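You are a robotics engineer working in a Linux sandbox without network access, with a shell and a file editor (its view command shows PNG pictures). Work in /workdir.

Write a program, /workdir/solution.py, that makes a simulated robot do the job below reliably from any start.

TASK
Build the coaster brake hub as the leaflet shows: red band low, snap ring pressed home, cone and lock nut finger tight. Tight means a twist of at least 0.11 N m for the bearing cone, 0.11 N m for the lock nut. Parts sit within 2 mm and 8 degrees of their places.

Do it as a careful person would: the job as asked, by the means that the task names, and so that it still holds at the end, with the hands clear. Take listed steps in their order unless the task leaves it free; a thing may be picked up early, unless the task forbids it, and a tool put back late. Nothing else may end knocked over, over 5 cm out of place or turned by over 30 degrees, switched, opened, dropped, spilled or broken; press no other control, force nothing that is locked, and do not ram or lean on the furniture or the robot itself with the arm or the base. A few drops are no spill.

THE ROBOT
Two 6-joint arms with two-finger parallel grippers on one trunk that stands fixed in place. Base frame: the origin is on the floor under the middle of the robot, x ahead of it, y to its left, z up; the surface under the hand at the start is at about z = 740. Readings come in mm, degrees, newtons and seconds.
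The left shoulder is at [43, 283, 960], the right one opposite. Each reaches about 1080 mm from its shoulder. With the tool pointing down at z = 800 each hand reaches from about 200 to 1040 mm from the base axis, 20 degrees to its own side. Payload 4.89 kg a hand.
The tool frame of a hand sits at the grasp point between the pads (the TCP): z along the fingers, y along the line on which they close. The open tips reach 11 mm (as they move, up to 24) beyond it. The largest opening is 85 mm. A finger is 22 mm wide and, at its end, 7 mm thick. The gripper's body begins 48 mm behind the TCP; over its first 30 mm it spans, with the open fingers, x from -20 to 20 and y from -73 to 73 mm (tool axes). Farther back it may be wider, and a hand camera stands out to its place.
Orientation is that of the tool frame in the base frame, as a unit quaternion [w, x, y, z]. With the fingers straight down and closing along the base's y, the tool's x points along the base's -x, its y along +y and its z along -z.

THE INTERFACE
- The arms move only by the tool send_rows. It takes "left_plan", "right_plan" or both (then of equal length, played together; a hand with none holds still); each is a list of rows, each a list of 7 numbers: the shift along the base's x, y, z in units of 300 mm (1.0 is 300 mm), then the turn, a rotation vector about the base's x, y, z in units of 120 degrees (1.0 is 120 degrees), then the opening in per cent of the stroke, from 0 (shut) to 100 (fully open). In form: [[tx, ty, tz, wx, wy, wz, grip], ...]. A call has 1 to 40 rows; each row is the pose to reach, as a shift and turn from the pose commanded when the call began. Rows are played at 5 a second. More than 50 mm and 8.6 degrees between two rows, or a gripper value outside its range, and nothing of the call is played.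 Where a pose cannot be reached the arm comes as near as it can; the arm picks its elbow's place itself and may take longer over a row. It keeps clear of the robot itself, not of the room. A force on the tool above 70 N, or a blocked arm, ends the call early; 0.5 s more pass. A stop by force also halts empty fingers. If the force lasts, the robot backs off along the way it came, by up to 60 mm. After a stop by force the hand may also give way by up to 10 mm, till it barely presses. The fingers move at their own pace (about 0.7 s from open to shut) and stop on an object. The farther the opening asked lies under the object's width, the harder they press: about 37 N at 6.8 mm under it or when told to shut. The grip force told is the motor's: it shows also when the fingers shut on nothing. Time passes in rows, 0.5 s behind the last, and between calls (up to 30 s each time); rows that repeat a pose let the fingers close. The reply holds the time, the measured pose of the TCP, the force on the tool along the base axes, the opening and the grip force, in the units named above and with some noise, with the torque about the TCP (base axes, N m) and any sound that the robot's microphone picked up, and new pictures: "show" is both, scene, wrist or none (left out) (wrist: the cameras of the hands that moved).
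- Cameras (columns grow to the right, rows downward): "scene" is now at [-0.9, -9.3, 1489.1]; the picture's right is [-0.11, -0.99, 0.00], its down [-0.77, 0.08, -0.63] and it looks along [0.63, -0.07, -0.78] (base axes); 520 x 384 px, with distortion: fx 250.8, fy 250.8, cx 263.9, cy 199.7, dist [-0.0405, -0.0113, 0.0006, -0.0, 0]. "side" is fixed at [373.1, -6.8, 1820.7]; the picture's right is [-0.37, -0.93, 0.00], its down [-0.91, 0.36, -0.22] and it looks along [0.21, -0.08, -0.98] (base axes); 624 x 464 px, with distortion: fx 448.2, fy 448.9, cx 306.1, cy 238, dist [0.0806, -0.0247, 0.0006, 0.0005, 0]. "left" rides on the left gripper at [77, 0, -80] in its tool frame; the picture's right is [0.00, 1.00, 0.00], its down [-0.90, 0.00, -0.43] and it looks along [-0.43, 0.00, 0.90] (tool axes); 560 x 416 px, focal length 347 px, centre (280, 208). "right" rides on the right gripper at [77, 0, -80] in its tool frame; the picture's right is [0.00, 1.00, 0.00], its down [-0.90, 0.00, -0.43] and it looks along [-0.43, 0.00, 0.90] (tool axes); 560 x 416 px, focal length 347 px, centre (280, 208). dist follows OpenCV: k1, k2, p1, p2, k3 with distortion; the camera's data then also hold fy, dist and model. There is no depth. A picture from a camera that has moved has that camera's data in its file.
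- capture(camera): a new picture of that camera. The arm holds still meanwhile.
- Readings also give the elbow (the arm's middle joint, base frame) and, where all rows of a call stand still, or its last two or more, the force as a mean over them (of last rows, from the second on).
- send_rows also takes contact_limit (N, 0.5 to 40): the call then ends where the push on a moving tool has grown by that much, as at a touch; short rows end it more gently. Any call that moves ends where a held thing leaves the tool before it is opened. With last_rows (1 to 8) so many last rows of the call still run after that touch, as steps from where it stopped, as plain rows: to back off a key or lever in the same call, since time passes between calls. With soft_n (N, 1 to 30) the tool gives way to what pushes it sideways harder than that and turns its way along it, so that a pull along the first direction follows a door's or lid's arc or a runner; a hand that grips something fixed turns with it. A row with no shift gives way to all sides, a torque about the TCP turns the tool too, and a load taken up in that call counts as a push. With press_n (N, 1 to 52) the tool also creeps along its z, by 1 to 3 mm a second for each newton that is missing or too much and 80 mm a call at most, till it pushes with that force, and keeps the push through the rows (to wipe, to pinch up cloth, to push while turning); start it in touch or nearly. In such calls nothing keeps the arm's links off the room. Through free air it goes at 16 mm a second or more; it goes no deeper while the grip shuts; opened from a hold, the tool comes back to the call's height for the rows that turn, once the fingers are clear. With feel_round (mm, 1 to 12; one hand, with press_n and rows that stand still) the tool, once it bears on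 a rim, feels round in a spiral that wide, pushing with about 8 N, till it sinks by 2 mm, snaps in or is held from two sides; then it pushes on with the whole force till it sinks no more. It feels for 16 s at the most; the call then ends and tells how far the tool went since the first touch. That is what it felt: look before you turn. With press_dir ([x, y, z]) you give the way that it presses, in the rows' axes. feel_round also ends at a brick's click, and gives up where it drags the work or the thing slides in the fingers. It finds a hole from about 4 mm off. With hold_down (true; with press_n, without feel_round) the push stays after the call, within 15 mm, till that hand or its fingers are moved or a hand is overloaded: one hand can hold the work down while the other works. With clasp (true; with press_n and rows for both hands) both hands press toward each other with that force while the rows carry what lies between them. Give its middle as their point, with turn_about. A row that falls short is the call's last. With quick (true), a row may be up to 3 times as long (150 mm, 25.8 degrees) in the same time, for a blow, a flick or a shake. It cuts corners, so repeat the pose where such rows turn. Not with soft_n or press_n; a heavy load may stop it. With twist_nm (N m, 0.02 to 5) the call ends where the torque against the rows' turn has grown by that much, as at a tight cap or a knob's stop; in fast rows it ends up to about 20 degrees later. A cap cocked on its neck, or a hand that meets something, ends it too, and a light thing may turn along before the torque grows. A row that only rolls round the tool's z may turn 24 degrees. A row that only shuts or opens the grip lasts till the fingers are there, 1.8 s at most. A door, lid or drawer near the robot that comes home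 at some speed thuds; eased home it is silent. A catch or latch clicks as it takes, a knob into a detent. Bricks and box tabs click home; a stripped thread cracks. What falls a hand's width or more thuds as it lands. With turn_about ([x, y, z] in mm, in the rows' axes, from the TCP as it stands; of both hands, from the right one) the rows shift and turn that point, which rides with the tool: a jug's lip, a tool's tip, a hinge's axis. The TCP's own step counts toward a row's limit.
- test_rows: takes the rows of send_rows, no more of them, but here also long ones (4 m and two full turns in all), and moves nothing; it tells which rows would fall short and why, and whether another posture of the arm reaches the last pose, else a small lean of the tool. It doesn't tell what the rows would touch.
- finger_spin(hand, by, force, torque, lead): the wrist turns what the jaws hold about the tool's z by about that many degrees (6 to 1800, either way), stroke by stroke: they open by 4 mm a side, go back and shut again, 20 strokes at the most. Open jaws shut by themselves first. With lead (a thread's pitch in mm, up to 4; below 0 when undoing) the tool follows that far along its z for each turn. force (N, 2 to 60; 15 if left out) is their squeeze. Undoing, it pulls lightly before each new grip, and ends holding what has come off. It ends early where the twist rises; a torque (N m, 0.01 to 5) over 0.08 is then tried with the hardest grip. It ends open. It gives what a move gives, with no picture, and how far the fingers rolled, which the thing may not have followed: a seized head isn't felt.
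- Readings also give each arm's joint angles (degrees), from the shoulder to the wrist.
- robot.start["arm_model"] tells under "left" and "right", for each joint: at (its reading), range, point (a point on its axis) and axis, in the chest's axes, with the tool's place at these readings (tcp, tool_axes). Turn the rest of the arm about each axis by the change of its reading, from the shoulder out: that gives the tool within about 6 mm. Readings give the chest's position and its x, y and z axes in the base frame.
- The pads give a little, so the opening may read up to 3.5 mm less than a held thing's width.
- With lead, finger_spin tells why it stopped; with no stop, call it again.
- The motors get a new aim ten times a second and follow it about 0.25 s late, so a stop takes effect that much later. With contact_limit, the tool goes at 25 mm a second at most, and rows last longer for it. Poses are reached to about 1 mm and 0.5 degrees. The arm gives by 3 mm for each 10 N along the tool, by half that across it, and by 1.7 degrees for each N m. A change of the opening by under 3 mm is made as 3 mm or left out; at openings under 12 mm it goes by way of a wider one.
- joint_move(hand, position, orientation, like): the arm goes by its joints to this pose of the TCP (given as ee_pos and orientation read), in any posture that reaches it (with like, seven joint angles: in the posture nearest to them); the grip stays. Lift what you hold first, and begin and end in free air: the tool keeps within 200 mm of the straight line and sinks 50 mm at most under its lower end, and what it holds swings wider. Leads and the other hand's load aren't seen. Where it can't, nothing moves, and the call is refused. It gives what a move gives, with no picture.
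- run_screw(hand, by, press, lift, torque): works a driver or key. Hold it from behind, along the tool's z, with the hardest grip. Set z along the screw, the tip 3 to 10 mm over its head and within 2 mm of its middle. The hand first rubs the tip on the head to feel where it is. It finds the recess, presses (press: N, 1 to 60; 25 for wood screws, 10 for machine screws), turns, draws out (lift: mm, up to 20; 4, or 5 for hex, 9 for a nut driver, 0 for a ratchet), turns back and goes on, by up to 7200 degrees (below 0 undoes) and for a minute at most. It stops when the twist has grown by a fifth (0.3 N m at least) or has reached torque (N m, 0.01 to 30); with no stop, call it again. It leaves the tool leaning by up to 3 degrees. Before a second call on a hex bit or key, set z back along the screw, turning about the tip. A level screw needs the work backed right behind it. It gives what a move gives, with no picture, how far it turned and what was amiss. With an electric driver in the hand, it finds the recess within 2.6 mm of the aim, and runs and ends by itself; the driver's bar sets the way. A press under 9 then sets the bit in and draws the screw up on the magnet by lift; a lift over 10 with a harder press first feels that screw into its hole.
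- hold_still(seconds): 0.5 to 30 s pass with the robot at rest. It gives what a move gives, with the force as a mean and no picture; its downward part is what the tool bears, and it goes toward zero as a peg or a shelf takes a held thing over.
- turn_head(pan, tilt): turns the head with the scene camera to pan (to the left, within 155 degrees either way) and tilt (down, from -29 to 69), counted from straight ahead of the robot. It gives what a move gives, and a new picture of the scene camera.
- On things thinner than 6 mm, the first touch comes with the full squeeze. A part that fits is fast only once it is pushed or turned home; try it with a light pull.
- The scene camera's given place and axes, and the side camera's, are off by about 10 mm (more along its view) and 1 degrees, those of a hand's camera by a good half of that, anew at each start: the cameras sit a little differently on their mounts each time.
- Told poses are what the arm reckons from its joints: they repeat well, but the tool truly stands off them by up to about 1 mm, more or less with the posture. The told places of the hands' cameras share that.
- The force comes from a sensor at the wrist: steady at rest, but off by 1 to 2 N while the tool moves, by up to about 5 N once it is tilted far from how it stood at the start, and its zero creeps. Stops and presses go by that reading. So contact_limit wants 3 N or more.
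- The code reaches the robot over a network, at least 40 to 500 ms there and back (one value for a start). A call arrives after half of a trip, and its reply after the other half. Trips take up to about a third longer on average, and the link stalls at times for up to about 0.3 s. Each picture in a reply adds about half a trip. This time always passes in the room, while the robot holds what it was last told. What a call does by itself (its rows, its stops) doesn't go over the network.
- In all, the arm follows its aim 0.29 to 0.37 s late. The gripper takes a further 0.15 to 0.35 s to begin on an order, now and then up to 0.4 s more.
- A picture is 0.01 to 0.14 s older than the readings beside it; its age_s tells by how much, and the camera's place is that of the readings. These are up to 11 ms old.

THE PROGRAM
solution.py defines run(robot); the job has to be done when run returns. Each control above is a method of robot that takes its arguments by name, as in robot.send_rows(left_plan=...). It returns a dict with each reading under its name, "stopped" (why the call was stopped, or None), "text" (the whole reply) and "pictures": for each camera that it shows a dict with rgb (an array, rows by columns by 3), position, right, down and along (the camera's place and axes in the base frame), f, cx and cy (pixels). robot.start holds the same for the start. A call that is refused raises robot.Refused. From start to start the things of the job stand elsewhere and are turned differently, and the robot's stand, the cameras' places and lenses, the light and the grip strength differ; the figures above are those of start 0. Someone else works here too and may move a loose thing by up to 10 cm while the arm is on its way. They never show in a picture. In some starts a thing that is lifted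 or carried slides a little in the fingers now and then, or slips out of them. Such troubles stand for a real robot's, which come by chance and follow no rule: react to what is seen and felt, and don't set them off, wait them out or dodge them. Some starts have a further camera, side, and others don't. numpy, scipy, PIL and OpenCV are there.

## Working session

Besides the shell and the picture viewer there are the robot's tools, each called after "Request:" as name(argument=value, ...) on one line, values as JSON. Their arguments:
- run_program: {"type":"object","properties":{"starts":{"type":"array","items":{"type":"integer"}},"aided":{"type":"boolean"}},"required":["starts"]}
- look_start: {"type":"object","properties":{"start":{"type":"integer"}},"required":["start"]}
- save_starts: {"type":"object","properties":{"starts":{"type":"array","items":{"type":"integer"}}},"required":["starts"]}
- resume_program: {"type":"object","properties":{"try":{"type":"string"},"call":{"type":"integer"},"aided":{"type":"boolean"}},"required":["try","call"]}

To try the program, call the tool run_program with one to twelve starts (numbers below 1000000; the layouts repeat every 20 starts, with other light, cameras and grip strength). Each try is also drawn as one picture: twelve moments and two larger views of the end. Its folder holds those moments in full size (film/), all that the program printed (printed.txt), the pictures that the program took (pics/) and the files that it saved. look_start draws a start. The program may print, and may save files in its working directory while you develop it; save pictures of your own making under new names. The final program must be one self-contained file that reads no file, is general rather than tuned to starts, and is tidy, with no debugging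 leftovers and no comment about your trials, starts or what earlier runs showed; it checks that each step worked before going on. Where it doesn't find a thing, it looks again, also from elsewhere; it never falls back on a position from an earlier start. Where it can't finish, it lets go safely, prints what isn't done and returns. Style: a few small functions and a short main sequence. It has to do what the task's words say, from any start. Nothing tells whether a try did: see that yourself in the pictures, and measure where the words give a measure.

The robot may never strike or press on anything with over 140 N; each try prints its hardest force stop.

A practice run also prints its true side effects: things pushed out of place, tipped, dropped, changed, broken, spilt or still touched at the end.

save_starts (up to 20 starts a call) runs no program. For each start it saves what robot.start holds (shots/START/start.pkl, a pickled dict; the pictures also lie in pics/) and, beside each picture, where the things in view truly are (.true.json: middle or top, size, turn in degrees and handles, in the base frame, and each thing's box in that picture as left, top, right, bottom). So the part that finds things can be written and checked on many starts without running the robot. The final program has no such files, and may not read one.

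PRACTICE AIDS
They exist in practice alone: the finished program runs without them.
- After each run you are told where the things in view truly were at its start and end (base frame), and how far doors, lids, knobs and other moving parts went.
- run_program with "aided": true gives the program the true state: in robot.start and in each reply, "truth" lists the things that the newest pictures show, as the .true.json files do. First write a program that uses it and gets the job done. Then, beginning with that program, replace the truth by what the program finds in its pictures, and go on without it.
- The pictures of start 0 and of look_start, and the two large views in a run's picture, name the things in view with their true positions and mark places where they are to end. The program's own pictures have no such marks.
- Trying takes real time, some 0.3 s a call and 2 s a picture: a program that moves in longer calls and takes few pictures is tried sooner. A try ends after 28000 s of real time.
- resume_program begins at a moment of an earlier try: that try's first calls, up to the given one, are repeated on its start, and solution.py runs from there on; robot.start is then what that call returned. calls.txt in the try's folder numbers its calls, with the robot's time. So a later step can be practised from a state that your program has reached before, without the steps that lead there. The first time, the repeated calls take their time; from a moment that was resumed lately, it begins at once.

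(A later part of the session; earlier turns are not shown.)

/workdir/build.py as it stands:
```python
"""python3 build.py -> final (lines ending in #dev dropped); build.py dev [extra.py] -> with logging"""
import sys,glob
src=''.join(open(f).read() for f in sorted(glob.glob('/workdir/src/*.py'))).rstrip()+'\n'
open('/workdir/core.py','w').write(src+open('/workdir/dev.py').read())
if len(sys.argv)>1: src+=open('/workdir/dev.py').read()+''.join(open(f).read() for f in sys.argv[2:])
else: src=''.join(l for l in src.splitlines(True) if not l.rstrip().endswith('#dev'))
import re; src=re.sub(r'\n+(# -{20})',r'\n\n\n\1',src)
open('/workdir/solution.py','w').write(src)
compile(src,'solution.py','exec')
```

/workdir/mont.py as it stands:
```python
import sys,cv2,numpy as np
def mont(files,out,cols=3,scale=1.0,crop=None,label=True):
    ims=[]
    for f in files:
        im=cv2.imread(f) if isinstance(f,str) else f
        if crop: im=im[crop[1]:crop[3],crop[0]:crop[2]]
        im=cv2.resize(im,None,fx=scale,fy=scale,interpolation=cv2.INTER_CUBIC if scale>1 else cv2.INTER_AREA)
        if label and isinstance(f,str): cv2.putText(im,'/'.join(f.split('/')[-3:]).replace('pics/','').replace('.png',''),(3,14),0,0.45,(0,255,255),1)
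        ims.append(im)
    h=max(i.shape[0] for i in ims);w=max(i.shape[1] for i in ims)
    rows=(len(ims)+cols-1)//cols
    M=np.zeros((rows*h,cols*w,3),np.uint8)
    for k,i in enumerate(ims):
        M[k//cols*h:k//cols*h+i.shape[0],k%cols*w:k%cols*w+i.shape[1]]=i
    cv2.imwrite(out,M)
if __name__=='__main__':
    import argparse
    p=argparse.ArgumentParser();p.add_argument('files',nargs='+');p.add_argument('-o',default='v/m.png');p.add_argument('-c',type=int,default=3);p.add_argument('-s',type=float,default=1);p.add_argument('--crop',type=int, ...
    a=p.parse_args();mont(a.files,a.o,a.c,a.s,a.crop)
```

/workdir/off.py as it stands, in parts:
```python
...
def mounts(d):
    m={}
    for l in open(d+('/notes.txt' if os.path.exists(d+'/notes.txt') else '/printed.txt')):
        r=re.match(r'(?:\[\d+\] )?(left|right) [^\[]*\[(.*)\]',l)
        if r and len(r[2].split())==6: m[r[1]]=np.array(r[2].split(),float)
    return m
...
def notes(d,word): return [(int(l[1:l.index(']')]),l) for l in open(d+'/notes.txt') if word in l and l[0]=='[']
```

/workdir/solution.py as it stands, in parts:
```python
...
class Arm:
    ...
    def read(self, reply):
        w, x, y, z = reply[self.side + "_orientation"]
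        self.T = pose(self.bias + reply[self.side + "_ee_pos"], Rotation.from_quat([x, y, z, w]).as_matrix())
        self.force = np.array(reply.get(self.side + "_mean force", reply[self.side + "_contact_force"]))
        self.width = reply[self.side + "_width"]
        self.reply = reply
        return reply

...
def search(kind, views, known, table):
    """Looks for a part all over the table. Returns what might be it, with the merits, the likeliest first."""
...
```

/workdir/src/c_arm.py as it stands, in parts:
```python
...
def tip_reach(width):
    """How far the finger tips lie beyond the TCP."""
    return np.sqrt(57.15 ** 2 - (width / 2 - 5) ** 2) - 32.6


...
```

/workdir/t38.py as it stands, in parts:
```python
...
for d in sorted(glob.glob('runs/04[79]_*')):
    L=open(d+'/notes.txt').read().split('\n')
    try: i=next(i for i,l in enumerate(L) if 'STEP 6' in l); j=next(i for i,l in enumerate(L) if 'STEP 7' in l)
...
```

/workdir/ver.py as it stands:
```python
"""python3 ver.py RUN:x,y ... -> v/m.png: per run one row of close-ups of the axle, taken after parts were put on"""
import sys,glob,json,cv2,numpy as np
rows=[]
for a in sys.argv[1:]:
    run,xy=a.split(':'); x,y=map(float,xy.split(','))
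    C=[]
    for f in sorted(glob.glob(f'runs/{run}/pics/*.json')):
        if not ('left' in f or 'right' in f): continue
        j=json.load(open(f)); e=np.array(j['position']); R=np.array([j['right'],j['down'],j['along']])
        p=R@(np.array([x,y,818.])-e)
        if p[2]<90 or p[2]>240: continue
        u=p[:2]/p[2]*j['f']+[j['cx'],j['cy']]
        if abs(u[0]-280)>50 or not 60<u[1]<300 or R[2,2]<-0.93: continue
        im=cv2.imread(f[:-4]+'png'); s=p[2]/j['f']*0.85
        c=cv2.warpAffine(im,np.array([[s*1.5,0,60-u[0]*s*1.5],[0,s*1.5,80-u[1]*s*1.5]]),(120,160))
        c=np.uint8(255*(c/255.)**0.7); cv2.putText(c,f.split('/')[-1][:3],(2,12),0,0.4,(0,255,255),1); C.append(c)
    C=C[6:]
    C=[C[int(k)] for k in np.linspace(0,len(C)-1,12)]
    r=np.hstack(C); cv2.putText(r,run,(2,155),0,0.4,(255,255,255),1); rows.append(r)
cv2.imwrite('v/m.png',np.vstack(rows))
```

```bash
cd /workdir && md5sum solution.py; ls runs/058_start77/pics | grep png | sed 's/.png//;s/_left/L/;s/_right/R/' | tr '\n' ' '; echo; tail -62 runs/058_start83/calls.txt | awk '{printf "%s:%s:%s ",$1,$2,substr($4,1,6)}'; echo; grep -c . runs/058_start83/calls.txt; grep spin runs/058_start83/calls.txt | awk '{printf "%s:%s ",$1,$2}'; python3 ver.py 058_start77:700,-110 058_start78:650,-60 058_start80:550,-160 058_start83:550,-110 058_start87:550,-160
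```

```text
fe8a69b73a145e644ecfb87ae3645a91  solution.py
000L 000R 000_scene 000_side 004L 006L 008L 011L 014L 016L 019L 021L 024L 026L 030R 032R 035R 037R 040R 042R 045R 047R 050R 052R 055R 057R 060R 062R 064R 068L 071L 073L 075L 078L 080L 083L 087L 095L 108L 110L 113L 115L 119L 127L 142L 145L 148R 151R 155R 162R 171R 173R 175R 177R 181R 188R 202R 205R 207R 209R 212R 220R 235R 237R 239R 241R 244R 246R 249R 257R 280R 282R 284R 286R 306R 308R 310R 313R 322R 336R 338R 341L 343L 346L 354L 382L 385L 387L 389L 391L 393L 396L 398L 400L 402L 406R 408R 410R 412R 414R 416R 418R 421R 423R 425R 429L 431L 434L 442L 450L 452L 455L 462L 489R 492R 495R 502R 512R 514R 518L 520L 523L 530L 540L 542L 546R 548R 550R 553L 555L 558L 567L 576L 578L 580L 582L 585L 592L 612L 614L 617L 624L 671R 673R 677R 685R 725R 727R 730R 737R 
628:1635.9:captur 629:1639.6:send_r 630:1641.1:send_r 631:1641.4:captur 632:1643.6:send_r 633:1643.9:captur 634:1647.2:send_r 635:1647.5:captur 636:1650.9:send_r 637:1651.2:captur 638:1655.5:send_r 639:1657.6:send_r 640:1659.9:send_r 641:1660.2:captur 642:1663.0:send_r 643:1663.3:captur 644:1665.8:send_r 645:1666.0:captur 646:1669.5:send_r 647:1669.8:captur 648:1674.7:send_r 649:1674.9:captur 650:1678.4:send_r 651:1678.7:captur 652:1682.3:send_r 653:1682.6:captur 654:1684.9:send_r 655:1685.1:captur 656:1688.4:send_r 657:1688.7:captur 658:1692.2:send_r 659:1692.4:captur 660:1702.9:send_r 661:1703.1:captur 662:1705.6:send_r 663:1705.9:captur 664:1709.4:send_r 665:1709.7:captur 666:1713.7:send_r 667:1717.0:send_r 668:1718.5:send_r 669:1722.8:send_r 670:1735.4:finger 671:1736.9:send_r 672:1738.5:send_r 673:1751.1:finger 674:1753.2:send_r 675:1754.7:send_r 676:1756.0:send_r 677:1757.9:send_r 678:1759.2:send_r 679:1760.5:send_r 680:1761.8:send_r 681:1768.7:send_r 682:1770.2:send_r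 683:1772.1:send_r 684:1774.0:send_r 685:1775.5:send_r 686:1777.0:send_r 687:1778.7:send_r 688:1781.4:send_r 689:1785.0:send_r 
689
535:1236.1 542:1294.2 547:1313.7 589:1456.5 593:1523.9 597:1565.3 600:1581.3 670:1735.4 673:1751.1 
```

View /workdir/v/m.png

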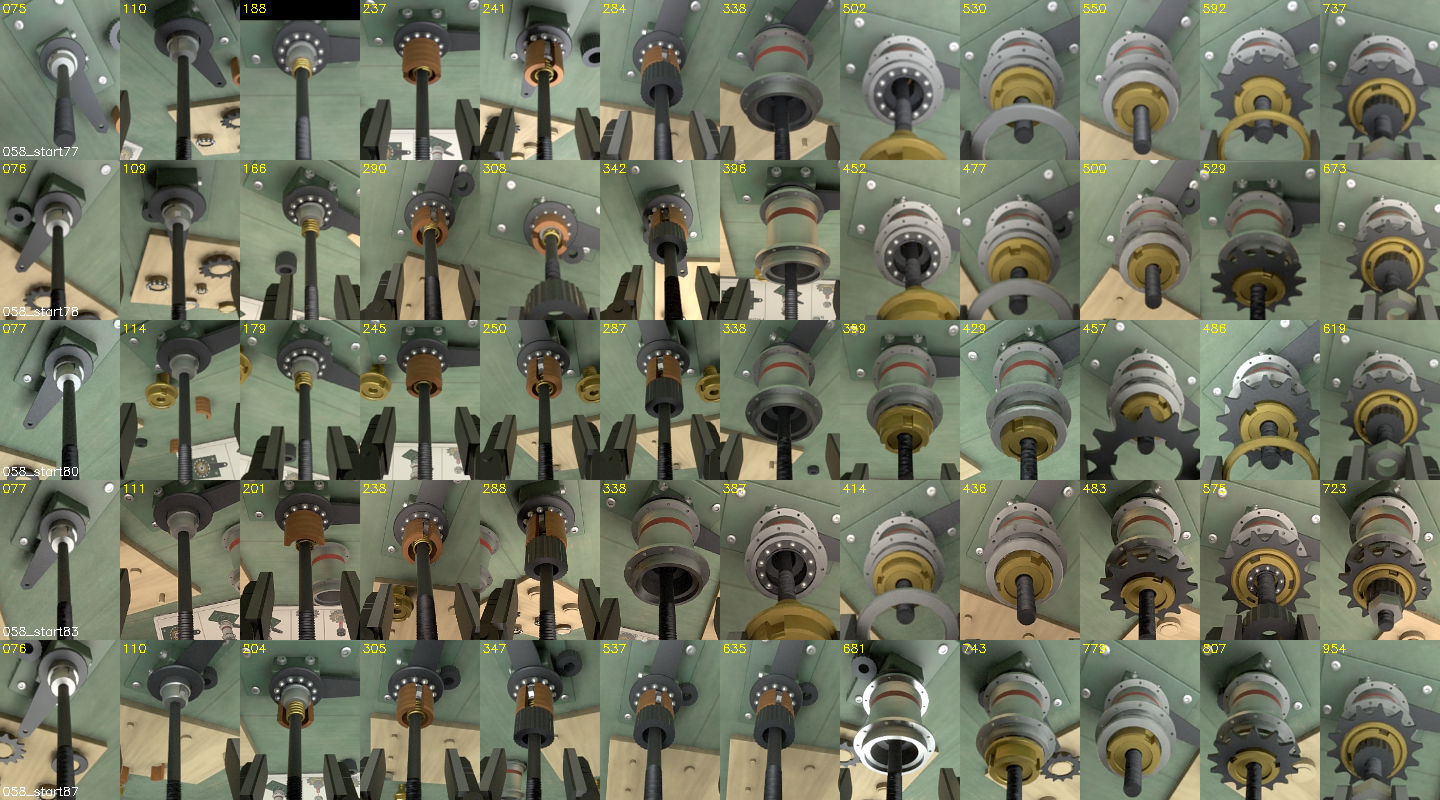

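```bash
cd /workdir && grep -o -H "passed its limit at [0-9]* N" runs/0[3-5]*/notes.txt runs/05[6-9]*/printed.txt 2>/dev/null | sed 's/runs\///;s/\/notes.txt//;s/\/printed.txt//;s/passed its limit at //' | tr '\n' ';'; echo; grep -h "spin \[" runs/055_*/notes.txt | grep -o "the twist[^,']*\|heard[^']*" | sort | uniq -c; grep -h "spin \[" runs/055_start63/notes.txt | cut -c1-330
```

```text
043_start15:70 N;047_start24:70 N;048_start16:70 N;058_start77:70 N;
     32 the twist at the wrist rose to the torque asked for [
[533]    spin [-0.41 -0.46 -1.82] 37.6 None ['fingers rolled: 900.0']
[537]    spin [-0.91 -0.26 -0.22] 37.6 the twist at the wrist rose to the torque asked for ['fingers rolled: 533.0']
[542]    spin [-0.01 -0.26  0.08] 37.2 the twist at the wrist rose to the torque asked for ['fingers rolled: 1.0']
[581]    spin [-0.91 -0.56 -2.07] 28.7 None ['fingers rolled: 900.0']
[585]    spin [-0.41 -0.26 -1.97] 28.7 None ['fingers rolled: 900.0']
[590]    spin [-0.71 -0.76 -0.17] 28.7 the twist at the wrist rose to the torque asked for ['fingers rolled: 353.0']
[593]    spin [ 0.19 -0.06  1.23] 28.7 the twist at the wrist rose to the torque asked for ['fingers rolled: 0.0']
```

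Request:
run_program(starts=[88,89,93,95,99])

```text
start 88: the program ran to its end; ended at 1548 s after 584 calls; force stops 0; side effects: none; picture: runs/059_start88/film.png
truly, at the start (base frame, mm): large dust cover middle [497.0, 81.0, 764.0], turned -73.0 degrees; large ball ring middle [472.0, 168.0, 765.0], turned -73.0 degrees; clutch spring middle [667.0, -224.0, 759.0], turned -168.0 degrees; brake shoe middle [713.0, -252.0, 747.0], turned -64.0 degrees; brake shoe middle [553.0, -311.0, 765.0], turned 58.0 degrees; clutch cone middle [778.0, -49.0, 752.0], turned 168.0 degrees; hub shell middle [691.0, -61.0, 775.0], turned -10.0 degrees; large ball ring middle [636.0, 212.0, 765.0], turned -73.0 degrees; driver middle [539.0, -33.0, 760.0], turned -36.0 degrees; small dust cover middle [534.0, 275.0, 763.0], turned -73.0 degrees; hub sprocket middle [588.0, 109.0, 765.0], turned -73.0 degrees; small ball ring middle [558.0, 193.0, 764.0], turned -73.0 degrees; snap ring middle [447.0, 249.0, 764.0], turned -73.0 degrees; bearing cone middle [810.0, -117.0, 745.0], turned 96.0 degrees; lock nut middle [551.0, -428.0, 762.0], turned -64.0 degrees; ring board middle [551.0, 189.0, 753.0], turned -73.0 degrees
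truly, at the end (base frame, mm): large dust cover middle [600.0, -110.0, 776.0], turned -151.0 degrees; large ball ring middle [600.0, -110.0, 781.0], turned -46.0 degrees; brake shoe middle [609.0, -110.0, 798.0], turned -89.0 degrees; brake shoe middle [590.0, -110.0, 798.0], turned 91.0 degrees; clutch cone middle [600.0, -110.0, 819.0], turned -131.0 degrees; hub shell middle [600.0, -110.0, 813.0], turned -21.0 degrees; large ball ring middle [600.0, -110.0, 847.0], turned -92.0 degrees; driver middle [601.0, -110.0, 844.0], turned -54.0 degrees; small dust cover middle [601.0, -111.0, 855.0], turned -29.0 degrees; hub sprocket middle [601.0, -110.0, 858.0], turned -53.0 degrees; small ball ring middle [601.0, -110.0, 863.0], turned -90.0 degrees; snap ring middle [601.0, -110.0, 861.0], turned -76.0 degrees; bearing cone middle [600.0, -110.0, 872.0], turned 99.0 degrees; lock nut middle [600.0, -110.0, 882.0], turned -14.0 degrees
The hub is built.

start 89: the program ran to its end; ended at 3122 s after 1297 calls; force stops 1, the hardest at 70 N; side effects: none; picture: runs/059_start89/film.png
truly, at the start (base frame, mm): large dust cover middle [630.0, 177.0, 764.0], turned -92.0 degrees; large ball ring middle [633.0, 267.0, 765.0], turned -92.0 degrees; clutch spring middle [582.0, 36.0, 747.0], turned -152.0 degrees; brake shoe middle [831.0, 89.0, 753.0], turned 161.0 degrees; brake shoe middle [566.0, -107.0, 753.0], turned -122.0 degrees; clutch cone middle [847.0, -20.0, 752.0], turned 2.0 degrees; hub shell middle [696.0, -376.0, 769.0], turned 178.0 degrees; large ball ring middle [803.0, 257.0, 765.0], turned -92.0 degrees; driver middle [887.0, -176.0, 772.0], turned 80.0 degrees; small dust cover middle [725.0, 349.0, 763.0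], turned -92.0 degrees; hub sprocket middle [725.0, 174.0, 765.0], turned -92.0 degrees; small ball ring middle [723.0, 264.0, 764.0], turned -92.0 degrees; snap ring middle [635.0, 352.0, 764.0], turned -92.0 degrees; bearing cone middle [558.0, -198.0, 745.0], turned 55.0 degrees; lock nut middle [667.0, -235.0, 762.0], turned -99.0 degrees; ring board middle [715.0, 262.0, 753.0], turned -92.0 degrees
truly, at the end (base frame, mm): large dust cover middle [650.0, 39.0, 776.0], turned -121.0 degrees; large ball ring middle [650.0, 39.0, 781.0], turned 167.0 degrees; clutch spring middle [650.0, 39.0, 803.0], turned 104.0 degrees; brake shoe middle [659.0, 40.0, 798.0], turned -91.0 degrees; brake shoe middle [641.0, 40.0, 798.0], turned 90.0 degrees; clutch cone middle [650.0, 40.0, 819.0], turned -105.0 degrees; hub shell middle [651.0, 39.0, 813.0], turned 113.0 degrees; large ball ring middle [650.0, 39.0, 847.0], turned -102.0 degrees; driver middle [650.0, 39.0, 844.0], turned 102.0 degrees; small dust cover middle [650.0, 38.0, 855.0], turned -101.0 degrees; hub sprocket middle [651.0, 39.0, 858.0], turned -138.0 degrees; small ball ring middle [650.0, 39.0, 863.0], turned -44.0 degrees; snap ring middle [650.0, 39.0, 861.0], turned -101.0 degrees; bearing cone middle [650.0, 40.0, 872.0], turned 74.0 degrees; lock nut middle [650.0, 40.0, 882.0], turned -61.0 degrees
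Trouble: the left arm was stopped: stopped in row 4 (left hand): the held thing left the tool; the commanded pose is now the measured one.
Trouble: the left arm was stopped: stopped in row 3 (left hand): the force on the tool passed its limit at 70 N (the readings are from after the stop); the commanded pose is now the measured one.
Trouble: the lock nut is not down on its seat.
Trouble: the lock nut can be neither gripped nor moved.
Trouble: the lock nut can be neither gripped nor moved.
Trouble: the lock nut can be neither gripped nor moved.
Trouble: the lock nut can be neither gripped nor moved.
Trouble: the lock nut can be neither gripped nor moved.
Trouble: the lock nut can be neither gripped nor moved.
Trouble: the lock nut can be neither gripped nor moved.
Trouble: the lock nut can be neither gripped nor moved.
Trouble: the lock nut can be neither gripped nor moved.
Not done: lock nut.

start 93: the program ran to its end; ended at 2586 s after 944 calls; force stops 0; side effects: none; picture: runs/059_start93/film.png
truly, at the start (base frame, mm): large dust cover middle [570.0, 109.0, 764.0], turned -80.0 degrees; large ball ring middle [555.0, 197.0, 765.0], turned -80.0 degrees; clutch spring middle [432.0, 95.0, 747.0], turned 43.0 degrees; brake shoe middle [536.0, -104.0, 759.0], turned -10.0 degrees; brake shoe middle [478.0, -362.0, 747.0], turned -78.0 degrees; clutch cone middle [748.0, -127.0, 752.0], turned -164.0 degrees; hub shell middle [635.0, -347.0, 787.0], turned -38.0 degrees; large ball ring middle [723.0, 221.0, 765.0], turned -80.0 degrees; driver middle [440.0, -233.0, 760.0], turned -60.0 degrees; small dust cover middle [629.0, 296.0, 763.0], turned -80.0 degrees; hub sprocket middle [663.0, 125.0, 765.0], turned -80.0 degrees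; small ball ring middle [643.0, 212.0, 764.0], turned -80.0 degrees; snap ring middle [540.0, 281.0, 764.0], turned -80.0 degrees; bearing cone middle [779.0, -328.0, 745.0], turned 172.0 degrees; lock nut middle [540.0, -387.0, 762.0], turned -88.0 degrees; ring board middle [636.0, 209.0, 753.0], turned -80.0 degrees
truly, at the end (base frame, mm): large dust cover middle [550.0, -60.0, 776.0], turned -106.0 degrees; large ball ring middle [549.0, -60.0, 781.0], turned -90.0 degrees; clutch spring middle [550.0, -60.0, 803.0], turned 43.0 degrees; brake shoe middle [541.0, -60.0, 798.0], turned 91.0 degrees; brake shoe middle [559.0, -60.0, 798.0], turned -92.0 degrees; clutch cone middle [550.0, -60.0, 819.0], turned -116.0 degrees; hub shell middle [550.0, -60.0, 813.0], turned -4.0 degrees; large ball ring middle [550.0, -60.0, 847.0], turned -105.0 degrees; driver middle [550.0, -61.0, 844.0], turned -37.0 degrees; small dust cover middle [551.0, -61.0, 855.0], turned -119.0 degrees; hub sprocket middle [550.0, -61.0, 858.0], turned -157.0 degrees; small ball ring middle [550.0, -61.0, 863.0], turned 134.0 degrees; snap ring middle [550.0, -61.0, 861.0], turned -120.0 degrees; bearing cone middle [550.0, -60.0, 872.0], turned -61.0 degrees; lock nut middle [550.0, -60.0, 882.0], turned -59.0 degrees
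Trouble: the brake shoe is no longer where it was.
Trouble: the bearing cone does not take the thread this way up.
Trouble: the right arm does not reach its goal.
The hub is built.

start 95: the program ran to its end; ended at 1853 s after 804 calls; force stops 0; side effects: none; picture: runs/059_start95/film.png
truly, at the start (base frame, mm): large dust cover middle [586.0, 120.0, 764.0], turned -80.0 degrees; large ball ring middle [569.0, 209.0, 765.0], turned -80.0 degrees; clutch spring middle [656.0, -382.0, 747.0], turned 35.0 degrees; brake shoe middle [939.0, 58.0, 753.0], turned 55.0 degrees; brake shoe middle [660.0, -173.0, 765.0], turned -137.0 degrees; clutch cone middle [605.0, -249.0, 752.0], turned 122.0 degrees; hub shell middle [731.0, -372.0, 775.0], turned -160.0 degrees; large ball ring middle [737.0, 234.0, 765.0], turned -80.0 degrees; driver middle [906.0, -88.0, 760.0], turned -15.0 degrees; small dust cover middle [643.0, 309.0, 763.0], turned -80.0 degrees; hub sprocket middle [679.0, 137.0, 765.0], turned -80.0 degrees; small ball ring middle [658.0, 225.0, 764.0], turned -80.0 degrees; snap ring middle [554.0, 292.0, 764.0], turned -80.0 degrees; bearing cone middle [879.0, 46.0, 745.0], turned -129.0 degrees; lock nut middle [675.0, -290.0, 762.0], turned -90.0 degrees; ring board middle [651.0, 221.0, 753.0], turned -80.0 degrees
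truly, at the end (base frame, mm): large dust cover middle [700.0, -10.0, 776.0], turned 16.0 degrees; large ball ring middle [700.0, -10.0, 781.0], turned -16.0 degrees; clutch spring middle [700.0, -10.0, 803.0], turned 21.0 degrees; brake shoe middle [690.0, -10.0, 798.0], turned 92.0 degrees; brake shoe middle [710.0, -10.0, 798.0], turned -90.0 degrees; clutch cone middle [700.0, -10.0, 819.0], turned 94.0 degrees; hub shell middle [700.0, -10.0, 813.0], turned -140.0 degrees; large ball ring middle [700.0, -10.0, 847.0], turned -105.0 degrees; driver middle [701.0, -11.0, 844.0], turned 136.0 degrees; small dust cover middle [701.0, -10.0, 855.0], turned -117.0 degrees; hub sprocket middle [701.0, -10.0, 858.0], turned -105.0 degrees; small ball ring middle [701.0, -11.0, 863.0], turned -148.0 degrees; snap ring middle [701.0, -11.0, 861.0], turned -120.0 degrees; bearing cone middle [700.0, -10.0, 872.0], turned -144.0 degrees; lock nut middle [700.0, -10.0, 882.0], turned -75.0 degrees
Trouble: the clutch spring is no longer where it was.
Trouble: the driver does not go down.
The hub is built.

start 99: the program ran to its end; ended at 1580 s after 635 calls; force stops 0; side effects: none; picture: runs/059_start99/film.png
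truly, at the start (base frame, mm): large dust cover middle [511.0, 100.0, 764.0], turned -87.0 degrees; large ball ring middle [507.0, 190.0, 765.0], turned -87.0 degrees; clutch spring middle [801.0, -9.0, 747.0], turned 136.0 degrees; brake shoe middle [540.0, -415.0, 765.0], turned -88.0 degrees; brake shoe middle [549.0, -163.0, 747.0], turned 179.0 degrees; clutch cone middle [698.0, -56.0, 752.0], turned 148.0 degrees; hub shell middle [339.0, -322.0, 769.0], turned -78.0 degrees; large ball ring middle [677.0, 193.0, 765.0], turned -87.0 degrees; driver middle [829.0, -85.0, 760.0], turned -21.0 degrees; small dust cover middle [593.0, 279.0, 763.0], turned -87.0 degrees; hub sprocket middle [606.0, 104.0, 765.0], turned -87.0 degrees; small ball ring middle [597.0, 194.0, 764.0], turned -87.0 degrees; snap ring middle [503.0, 274.0, 764.0], turned -87.0 degrees; bearing cone middle [727.0, -183.0, 745.0], turned 100.0 degrees; lock nut middle [500.0, -445.0, 762.0], turned -75.0 degrees; ring board middle [590.0, 191.0, 753.0], turned -87.0 degrees
truly, at the end (base frame, mm): large dust cover middle [600.0, -111.0, 776.0], turned -164.0 degrees; large ball ring middle [600.0, -111.0, 781.0], turned -58.0 degrees; clutch spring middle [599.0, -111.0, 803.0], turned -149.0 degrees; brake shoe middle [609.0, -110.0, 798.0], turned -90.0 degrees; brake shoe middle [591.0, -110.0, 798.0], turned 87.0 degrees; clutch cone middle [600.0, -111.0, 819.0], turned 163.0 degrees; hub shell middle [600.0, -110.0, 813.0], turned 4.0 degrees; large ball ring middle [600.0, -110.0, 847.0], turned -119.0 degrees; driver middle [600.0, -111.0, 844.0], turned -22.0 degrees; small dust cover middle [600.0, -110.0, 855.0], turned -35.0 degrees; hub sprocket middle [601.0,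 -110.0, 858.0], turned -141.0 degrees; small ball ring middle [600.0, -111.0, 863.0], turned -72.0 degrees; snap ring middle [600.0, -111.0, 861.0], turned -74.0 degrees; bearing cone middle [600.0, -110.0, 872.0], turned 102.0 degrees; lock nut middle [600.0, -110.0, 882.0], turned -15.0 degrees; hub parts board middle [568.0, -359.0, 754.0], turned -75.0 degrees
The hub is built.
```

```bash
cd /workdir && cp -r src src_059 && cp solution.py /workdir/final_059.py
grep spin runs/059_start89/calls.txt | awk '{printf "%s:%s ",$1,$2}'; echo; python3 - <<'E'
import glob,cv2,numpy as np,json
L=open('runs/059_start89/calls.txt').read().split('\n')
k=max(i for i,l in enumerate(L) if 'spin' in l)
print([l.split()[0]+':'+l.split()[1] for l in L[k:k+14]])
F=sorted(glob.glob('runs/059_start89/pics/*.png'),key=lambda f:int(f.split('/')[-1].split('_')[0]))
F=[f for f in F if int(f.split('/')[-1].split('_')[0])>k+60][:14]
print([f.split('/')[-1] for f in F])
F=sorted(glob.glob('runs/059_start89/pics/*.png'),key=lambda f:int(f.split('/')[-1].split('_')[0]))[-3:]
ims=[]
for f in F:
    im=cv2.imread(f); im=np.uint8(255*(im/255.)**0.7); cv2.putText(im,f.split('/')[-1][:9],(2,14),0,0.5,(0,255,255),1); cv2.drawMarker(im,(280,184),(0,0,255),0,12); ims.append(im[:330,60:500])
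cv2.imwrite('v/m.png',np.hstack(ims))
E
python3 - <<'E'
import glob,re,collections
D=collections.defaultdict(list)
for f in sorted(glob.glob('/workdir/runs/04[3-9]*/notes.txt')+glob.glob('/workdir/runs/055*/notes.txt')):
    st=None
    for l in open(f):
        m=re.search(r'STEP (\d+)',l)
        if m: st=int(m[1])
        m=re.search(r'   top (\S+)',l)
        if m: D[st].append(float(m[1]))
for k in sorted(D): print(k,sorted(D[k]))
E
```

```text
738:1571.7 746:1629.6 751:1648.3 789:1781.5 792:1845.9 796:1886.1 799:1901.3 
['799:1901.3', '800:1903.3', '801:1904.7', '802:1905.9', '803:1907.7', '804:1908.9', '805:1910.1', '806:1911.3', '807:1912.5', '808:1913.7', '809:1920.3', '810:1921.7', '811:1923.1', '812:1924.9']
['880_left.png', '882_left.png', '884_left.png', '886_left.png', '888_left.png', '890_left.png', '892_left.png', '894_left.png', '896_left.png', '898_left.png', '902_right.png', '904_right.png', '906_right.png', '908_right.png']
6 [-1.3, -1.0, -0.8, -0.7, -0.6, -0.5, -0.5, -0.5]
7 [-0.8, -0.6, -0.5, -0.5, -0.3, -0.1, -0.1, -0.1, -0.0, -0.0, -0.0, -0.0, 0.1, 0.1, 0.1, 0.2, 0.2, 0.3, 0.3, 0.3, 0.4, 0.4, 0.5, 0.5, 0.6, 3.5, 3.9, 5.1]
11 [-0.1, 0.2, 0.4, 0.5, 0.6, 0.7, 0.7, 0.8, 0.9, 0.9, 0.9, 1.0, 1.0, 1.1, 1.1, 1.1, 1.1, 1.1, 1.2, 1.2, 1.2, 1.3, 1.3, 1.3, 1.6]
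12 [-1.1, -1.0, -0.7, -0.6, -0.6, -0.5, -0.4, -0.4, -0.4, -0.4, -0.3, -0.3, -0.2, -0.2, -0.1, -0.1, -0.1, -0.1, -0.1, -0.1, -0.1, -0.0, 1.8, 3.1, 3.1]
13 [-1.2, -1.1, -1.0, -0.7, -0.7, -0.5, -0.5, -0.4, -0.3, -0.3, -0.3, -0.3, -0.3, -0.2, -0.2, -0.2, -0.2, -0.1, -0.1, -0.1, -0.1, -0.0, -0.0, -0.0, 0.1, 0.2, 0.3]
14 [-1.2, -1.1, -0.9, -0.7, -0.6, -0.6, -0.5, -0.5, -0.4, -0.4, -0.4, -0.4, -0.4, -0.4, -0.3, -0.3, -0.2, -0.1, -0.1, -0.1, -0.1, -0.1, -0.1, 0.1, 0.4]
```

View /workdir/v/m.png

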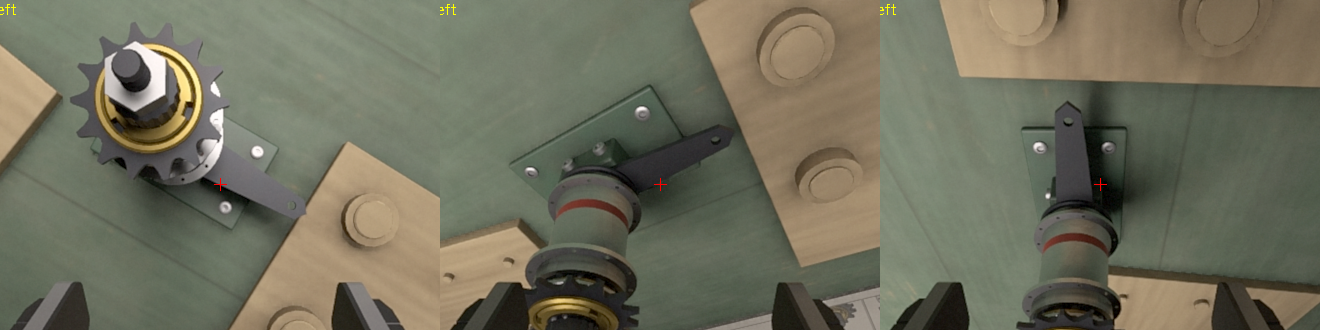

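```bash
cd /workdir && cat > solution.py <<'E'
def run(robot):
    s = robot.start
    print(s["left_ee_pos"], s["right_ee_pos"], s["left_width"], s["right_width"], s["stopped"])
E
python3 - <<'E'
import sys; sys.path.insert(0,'/workdir')
import final_059 as f
print('tool z for tips on a seated nut', 740+137.7+8+f.tip_reach(14))
E
for r in runs/047_start24 runs/048_start16; do echo $r; grep -B9 "passed its limit" $r/notes.txt | cut -c1-110; done; python3 - <<'E'
import glob,re
for f in sorted(glob.glob('/workdir/runs/04[9]*/notes.txt')+glob.glob('/workdir/runs/055*/notes.txt')):
    s=open(f).read()
    for b in re.split(r'STEP ',s):
        if b.startswith('7 ') and 'in hand' in b:
            b=b[b.index('in hand'):]; o=[]
            for l in b.split('\n'):
                if ' sink' in l: o.append('s'+re.search(r'(-?\d+\.\d) \[',l)[1])
                if 'wiggle' in l: o.append('w')
                if ' top' in l: o.append('T'+l.split()[-1])
            print(f.split('/')[-2][-7:],' '.join(o).replace('w w','ww').replace('w w','ww'))
E
```

```text
tool z for tips on a seated nut 910.2149936531556
runs/047_start24
[344]   plan left pitch 0 width 40 held [ 0.    0.   24.95] yaws 24 -30 tilts 0 0 [551.16 -10.58 846.5 ]
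[347]   hover [1.   0.77] [-0.34  0.16  0.  ]
[349]    sink  0.3 [-0.7  0.3  0.6]
[350]    sink  -0.1 [-0.3  0.6  0.6]
[351]   grip 40.0 [ 0.72 -0.67 -0.35] [-0.11  0.54  0.59]
[354]   in hand 0.63 (slid 0.66) [ 0.77 -0.03 -0.02] [-0.05 -0.17 -0.  ] width 39.6  [(array([-1.22,  0.06, -0
[356]    sink  0.5 [0.  0.2 0.3]
[358]    settle 0.5 [-0.25  0.1   5.62]
[359]    sink  the force on the tool changed 2.0 [0.3 0.7 1.2]
[360] TROUBLE the left arm was stopped: stopped in row 3 (left hand): the force on the tool passed its limit a
runs/048_start16
[544]   plan left pitch 0 width 40 held [ 0.    0.   24.95] yaws 14 -30 tilts 0 0 [600.49  38.74 846.5 ]
[547]   hover [1.   0.73] [0.47 0.76 0.  ]
[549]    sink  0.5 [-0.3 -0.1 -0.1]
[550]    sink  -0.1 [-0.2  0.4  0.1]
[551]   grip 39.6 [-0.28 -0.44 -0.35] [-0.21 -0.07  0.06]
[554]   in hand 0.58 (slid 0.62) [-0.17  0.   -0.04] [ 0.02 -0.16 -0.  ] width 39.6  [(array([-1.24,  1.01,  0
[557]    sink  -0.4 [ 0.2  0.  -0.1]
[557]    settle 0.35 [0.12 0.16 4.63]
[558]    sink the force on the tool changed  2.0 [-0.2  0.1  0. ]
[559] TROUBLE the left arm was stopped: stopped in row 3 (left hand): the force on the tool passed its limit a
start45 s-0.8 s1.9 w s-0.0 s2.5 T-0.0
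start50 s-0.1 s2.1 w s-0.5 s2.6 T0.1
start52 s0.2 s1.6 wwwww s0.2 s2.4 T-0.1
start53 s0.4 s2.1 w s-0.5 s2.6 T0.1
start56 s-0.0 s0.2 s0.4 s2.5 T-0.0
start59 s0.3 s-0.2 s0.1 s1.7 T-0.8
start60 s0.1 s0.4 s-0.3 s2.0 T-0.5
start63 s0.5 s0.0 s-0.0 s2.8 T0.3
start67 s-0.4 s2.0 w s0.5 s2.5 T-0.0
start68 s0.4 s2.2 w s0.2 s2.8 T0.3
start69 s0.1 s2.1 w s0.5 s2.2 T-0.3
start73 s0.2 s2.3 wwwww s-0.2 s2.7 T0.2
start75 s0.5 s1.0 s0.2 s2.9 T0.4
start79 s-0.1 s0.4 s0.6 s2.4 T-0.1
```

Request:
resume_program(try="059_start89", call=809)

```text
start 89: the program ran to its end; ended at 1920 s after 0 calls; force stops 1, the hardest at 70 N; side effects: coaster nut is still touched; picture: runs/060_start89/film.png
truly, at the start (base frame, mm): large dust cover middle [630.0, 177.0, 764.0], turned -92.0 degrees; large ball ring middle [633.0, 267.0, 765.0], turned -92.0 degrees; clutch spring middle [582.0, 36.0, 747.0], turned -152.0 degrees; brake shoe middle [831.0, 89.0, 753.0], turned 161.0 degrees; brake shoe middle [566.0, -107.0, 753.0], turned -122.0 degrees; clutch cone middle [847.0, -20.0, 752.0], turned 2.0 degrees; hub shell middle [696.0, -376.0, 769.0], turned 178.0 degrees; large ball ring middle [803.0, 257.0, 765.0], turned -92.0 degrees; driver middle [887.0, -176.0, 772.0], turned 80.0 degrees; small dust cover middle [725.0, 349.0, 763.0], turned -92.0 degrees; hub sprocket middle [725.0, 174.0, 765.0], turned -92.0 degrees; small ball ring middle [723.0, 264.0, 764.0], turned -92.0 degrees; snap ring middle [635.0, 352.0, 764.0], turned -92.0 degrees; bearing cone middle [558.0, -198.0, 745.0], turned 55.0 degrees; lock nut middle [667.0, -235.0, 762.0], turned -99.0 degrees; ring board middle [715.0, 262.0, 753.0], turned -92.0 degrees
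truly, at the end (base frame, mm): large dust cover middle [650.0, 39.0, 776.0], turned -121.0 degrees; large ball ring middle [650.0, 39.0, 781.0], turned 167.0 degrees; clutch spring middle [650.0, 39.0, 803.0], turned 104.0 degrees; brake shoe middle [659.0, 40.0, 798.0], turned -91.0 degrees; brake shoe middle [641.0, 40.0, 798.0], turned 90.0 degrees; clutch cone middle [650.0, 40.0, 819.0], turned -105.0 degrees; hub shell middle [651.0, 39.0, 813.0], turned 113.0 degrees; large ball ring middle [650.0, 39.0, 847.0], turned -102.0 degrees; driver middle [650.0, 39.0, 844.0], turned 102.0 degrees; small dust cover middle [650.0, 38.0, 855.0], turned -101.0 degrees; hub sprocket middle [651.0, 39.0, 858.0], turned -138.0 degrees; small ball ring middle [650.0, 39.0, 863.0], turned -44.0 degrees; snap ring middle [650.0, 39.0, 861.0], turned -101.0 degrees; bearing cone middle [650.0, 40.0, 872.0], turned 74.0 degrees; lock nut middle [650.0, 40.0, 882.0], turned -61.0 degrees; ring board middle [716.0, 261.0, 753.0], turned -92.0 degrees
[380.5, 560.4, 1100.6] [649.8, 38.4, 908.7] 22.9 14.3 None
```

```bash
cd /workdir && python3 build.py && md5sum solution.py
grep -l find_on_axle t*.py; cat off.py | head -50; ls runs/055_start63/st runs/055_start63/pk | head -24 | tr '\n' ' '
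```

```text
fe8a69b73a145e644ecfb87ae3645a91  solution.py
t22.py
from core import *
import pickle,glob,json,os,re,time
from mont import mont
np.set_printoptions(precision=2, suppress=True, linewidth=160)
class FakeArm:
    def __init__(s,side): s.side=side; s.mount=np.zeros(6); s.bias=np.zeros(3); s.width=85; s.held=None; s.sign=1 if side=='left' else -1
def loadpic(f):
    p=pickle.load(open(f,'rb')); p['rgb']=cv2.imdecode(p['rgb'],1)[...,::-1]; return p
def mounts(d):
    m={}
    for l in open(d+('/notes.txt' if os.path.exists(d+'/notes.txt') else '/printed.txt')):
        r=re.match(r'(?:\[\d+\] )?(left|right) [^\[]*\[(.*)\]',l)
        if r and len(r[2].split())==6: m[r[1]]=np.array(r[2].split(),float)
    return m
def views(d,side=None,lo=0,hi=1e9,mount=None):
    arms={s:FakeArm(s) for s in ('left','right')}
    for s,m in (mount or mounts(d)).items(): arms[s].mount=m
    out=[]
    for f in sorted(glob.glob(d+'/pk/*.pkl')):
        if not lo<=int(f[-8:-4])<=hi: continue
        p=loadpic(f)
        if p['side'] in arms and side in (None,p['side']):
            a=arms[p['side']]; a.width=p['width']; v=View(p,a); v.n=p['n']; v.truth=p['truth']; out.append(v)
    return out
def truth(s):
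    T={}
    for f in glob.glob(f'/workdir/shots/{s%20}/pics/*.true.json'):
        for t in json.load(open(f))['things']: T[(t['name'],tuple(t['centre']))]=t
    return list(T.values())
def bgr(v,gamma=1): return np.clip(255*(v.rgb[...,::-1]/255.)**gamma,0,255).astype(np.uint8).copy()
def draw(v,bodies,at=None,half=60,sc=3,gamma=0.7,others=()):
    im=bgr(v,gamma)
    c=v.project(bodies[0].middle if at is None else np.array(at,float)) if half else np.array([280,208])
    hx,hy=(half,half) if half else (280,208)
    o=np.round(c-[hx,hy]); M=np.array([[sc,0,(0.5-o[0])*sc-0.5],[0,sc,(0.5-o[1])*sc-0.5]])
    im=cv2.warpAffine(im,M,(int(2*hx*sc),int(2*hy*sc)),flags=cv2.INTER_CUBIC)
    for b in bodies:
        p,t=b.shape.edges(apply(inv(b.T),v.eye)); p=apply(b.T,p); ok=~b.hides(p,v.eye)
        for o_ in list(others)+v.fingers: ok&=~o_.hides(p,v.eye)
        for u in v.project(p[ok])@M[:,:2].T+M[:,2]:
            if abs(u).max()<5000: cv2.circle(im,tuple(np.int32(u*16)),12,(255,0,255),-1,cv2.LINE_AA,4)
    return im
def rundir(s): return f'/workdir/runs/008_start{s}' if s<20 else f'/workdir/runs/021_start{s}' if s<32 else f'/workdir/runs/022_start{s}'
def truth_run(s):
    T={}
    for f in sorted(glob.glob(rundir(s)+'/pk/*.pkl')):
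        for t in pickle.load(open(f,'rb'))['truth'] or []: T[(t['name'],tuple(t['centre']))]=t
    return list(T.values()) or truth(s)
NAMES={'hub parts board':'parts board'}
def truth_bodies(s):
runs/055_start63/pk: 0003.pkl 0005.pkl 0007.pkl 0009.pkl 0011.pkl 0013.pkl 0015.pkl 0017.pkl 0019.pkl 0021.pkl 0024.pkl 0026.pkl 0028.pkl 0030.pkl 0032.pkl 0034.pkl 0036.pkl 0038.pkl 0040.pkl 0042.pkl 0044.pkl 0046.pkl 0048.pkl 
```

```bash
cd /workdir && sed -n 50,80p off.py | cut -c1-170; ls runs/055_start63/st | tr '\n' ' '; cat t22.py | cut -c1-200 | head -30
```

```text
def truth_bodies(s):
    out=[]
    for t in truth_run(s):
        k=NAMES.get(t['name'],t['name'])
        if k not in SHAPES: continue
        T=turn((t['yaw']+90*(k=='brake shoe'))*Z); b=Body(k,T); b.T=shifted(T,t['centre']-b.middle); b.T[2,3]=t['foot_top_z'][0]; b.tilt=t['tilt']; b.t=t; out.append(b)
    return out
def silh(b,v):
    c=v.project(b.middle); r=int(b.shape.radius*v.focal/np.linalg.norm(b.middle-v.eye)*1.5)+2
    u=np.stack(np.meshgrid(np.arange(-r,r+1),np.arange(-r,r+1)),-1).reshape(-1,2)+np.int32(c)
    u=u[v.inside(u)]
    m=np.zeros(v.rgb.shape[:2],np.uint8)
    if len(u):
        P=v.eye+v.rays(u)*(np.linalg.norm(b.middle-v.eye)+b.shape.radius*1.3); h=b.hides(P,v.eye)
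        for f in v.fingers: h&=~f.hides(P,v.eye)
        m[u[h,1],u[h,0]]=1
    return m
def survey(s):
    V=views(rundir(s))
    for side in ('left','right'):
        VV=[v for v in V if v.arm.side==side]; VV[0].arm.table_tint=table_tint(VV)
    return V
def showmat(v):
    M=v.materials; col={'table':(60,120,60),'wood':(120,180,200),'steel':(255,120,120),'brass':(0,255,255),'copper':(0,0,255)}
    return np.uint8(sum(M[k][...,None]*np.array(c) for k,c in col.items()))
def state(d,n):
    """bench state dumped last before call n"""
    f=max([f for f in glob.glob(d+'/st/*') if int(f[-8:-4])<=n],key=lambda f:int(f[-8:-4]))
    class R0: start=pickle.load(open('/workdir/shots/0/start.pkl','rb')); Refused=KeyError
    B=Bench(R0); restore(B,f); B.fixture=next(b for b in B.furniture if b.kind=='fixture'); return B
def pics(d,B,lo,hi):
00_0063.pkl 01_0094.pkl 02_0123.pkl 03_0151.pkl 04_0180.pkl 05_0212.pkl 06_0247.pkl 07_0295.pkl 08_0329.pkl 09_0360.pkl 10_0394.pkl 11_0438.pkl 12_0476.pkl 13_0507.pkl 14_0554.pkl from off import *
import sys,core
core.note=lambda *a:None; core.true_state=lambda *a:0
for d in sys.argv[1:]:
    out=[]
    for n,l in notes(d,'seated'):
        B=state(d,n-1); k=len(B.built); step=STEPS[k]; V=pics(d,B,n-8,n)[-2:]
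        if '[]' in l or k not in (1,2,3,4,8,10,11): continue
        c=np.array(re.findall(r'\(\[([^\]]*)\]',l)[-1].split(','),float)
        seat=min(seats(B,step),key=lambda T:np.linalg.norm(Body(step.kind,T).middle-c))
        B.loose=[p for p in B.loose if p.kind!=step.kind]; part=Body(step.kind,seat)
        s=find_on_axle(B,V,part); out.append('P%d:%s'%(k,s and '%.2f'%evidence(s,V,[b for b in B.bodies() if METALS.get(b.kind)==METALS.get(s.kind)])[1]))
        B.built.append(part); nxt=STEPS[k+1]
        s=find_on_axle(B,V,Body(nxt.kind,seats(B,nxt)[0])); out+=['N%d!'%(k+1)]*bool(s)
    print(*out,flush=True)
```

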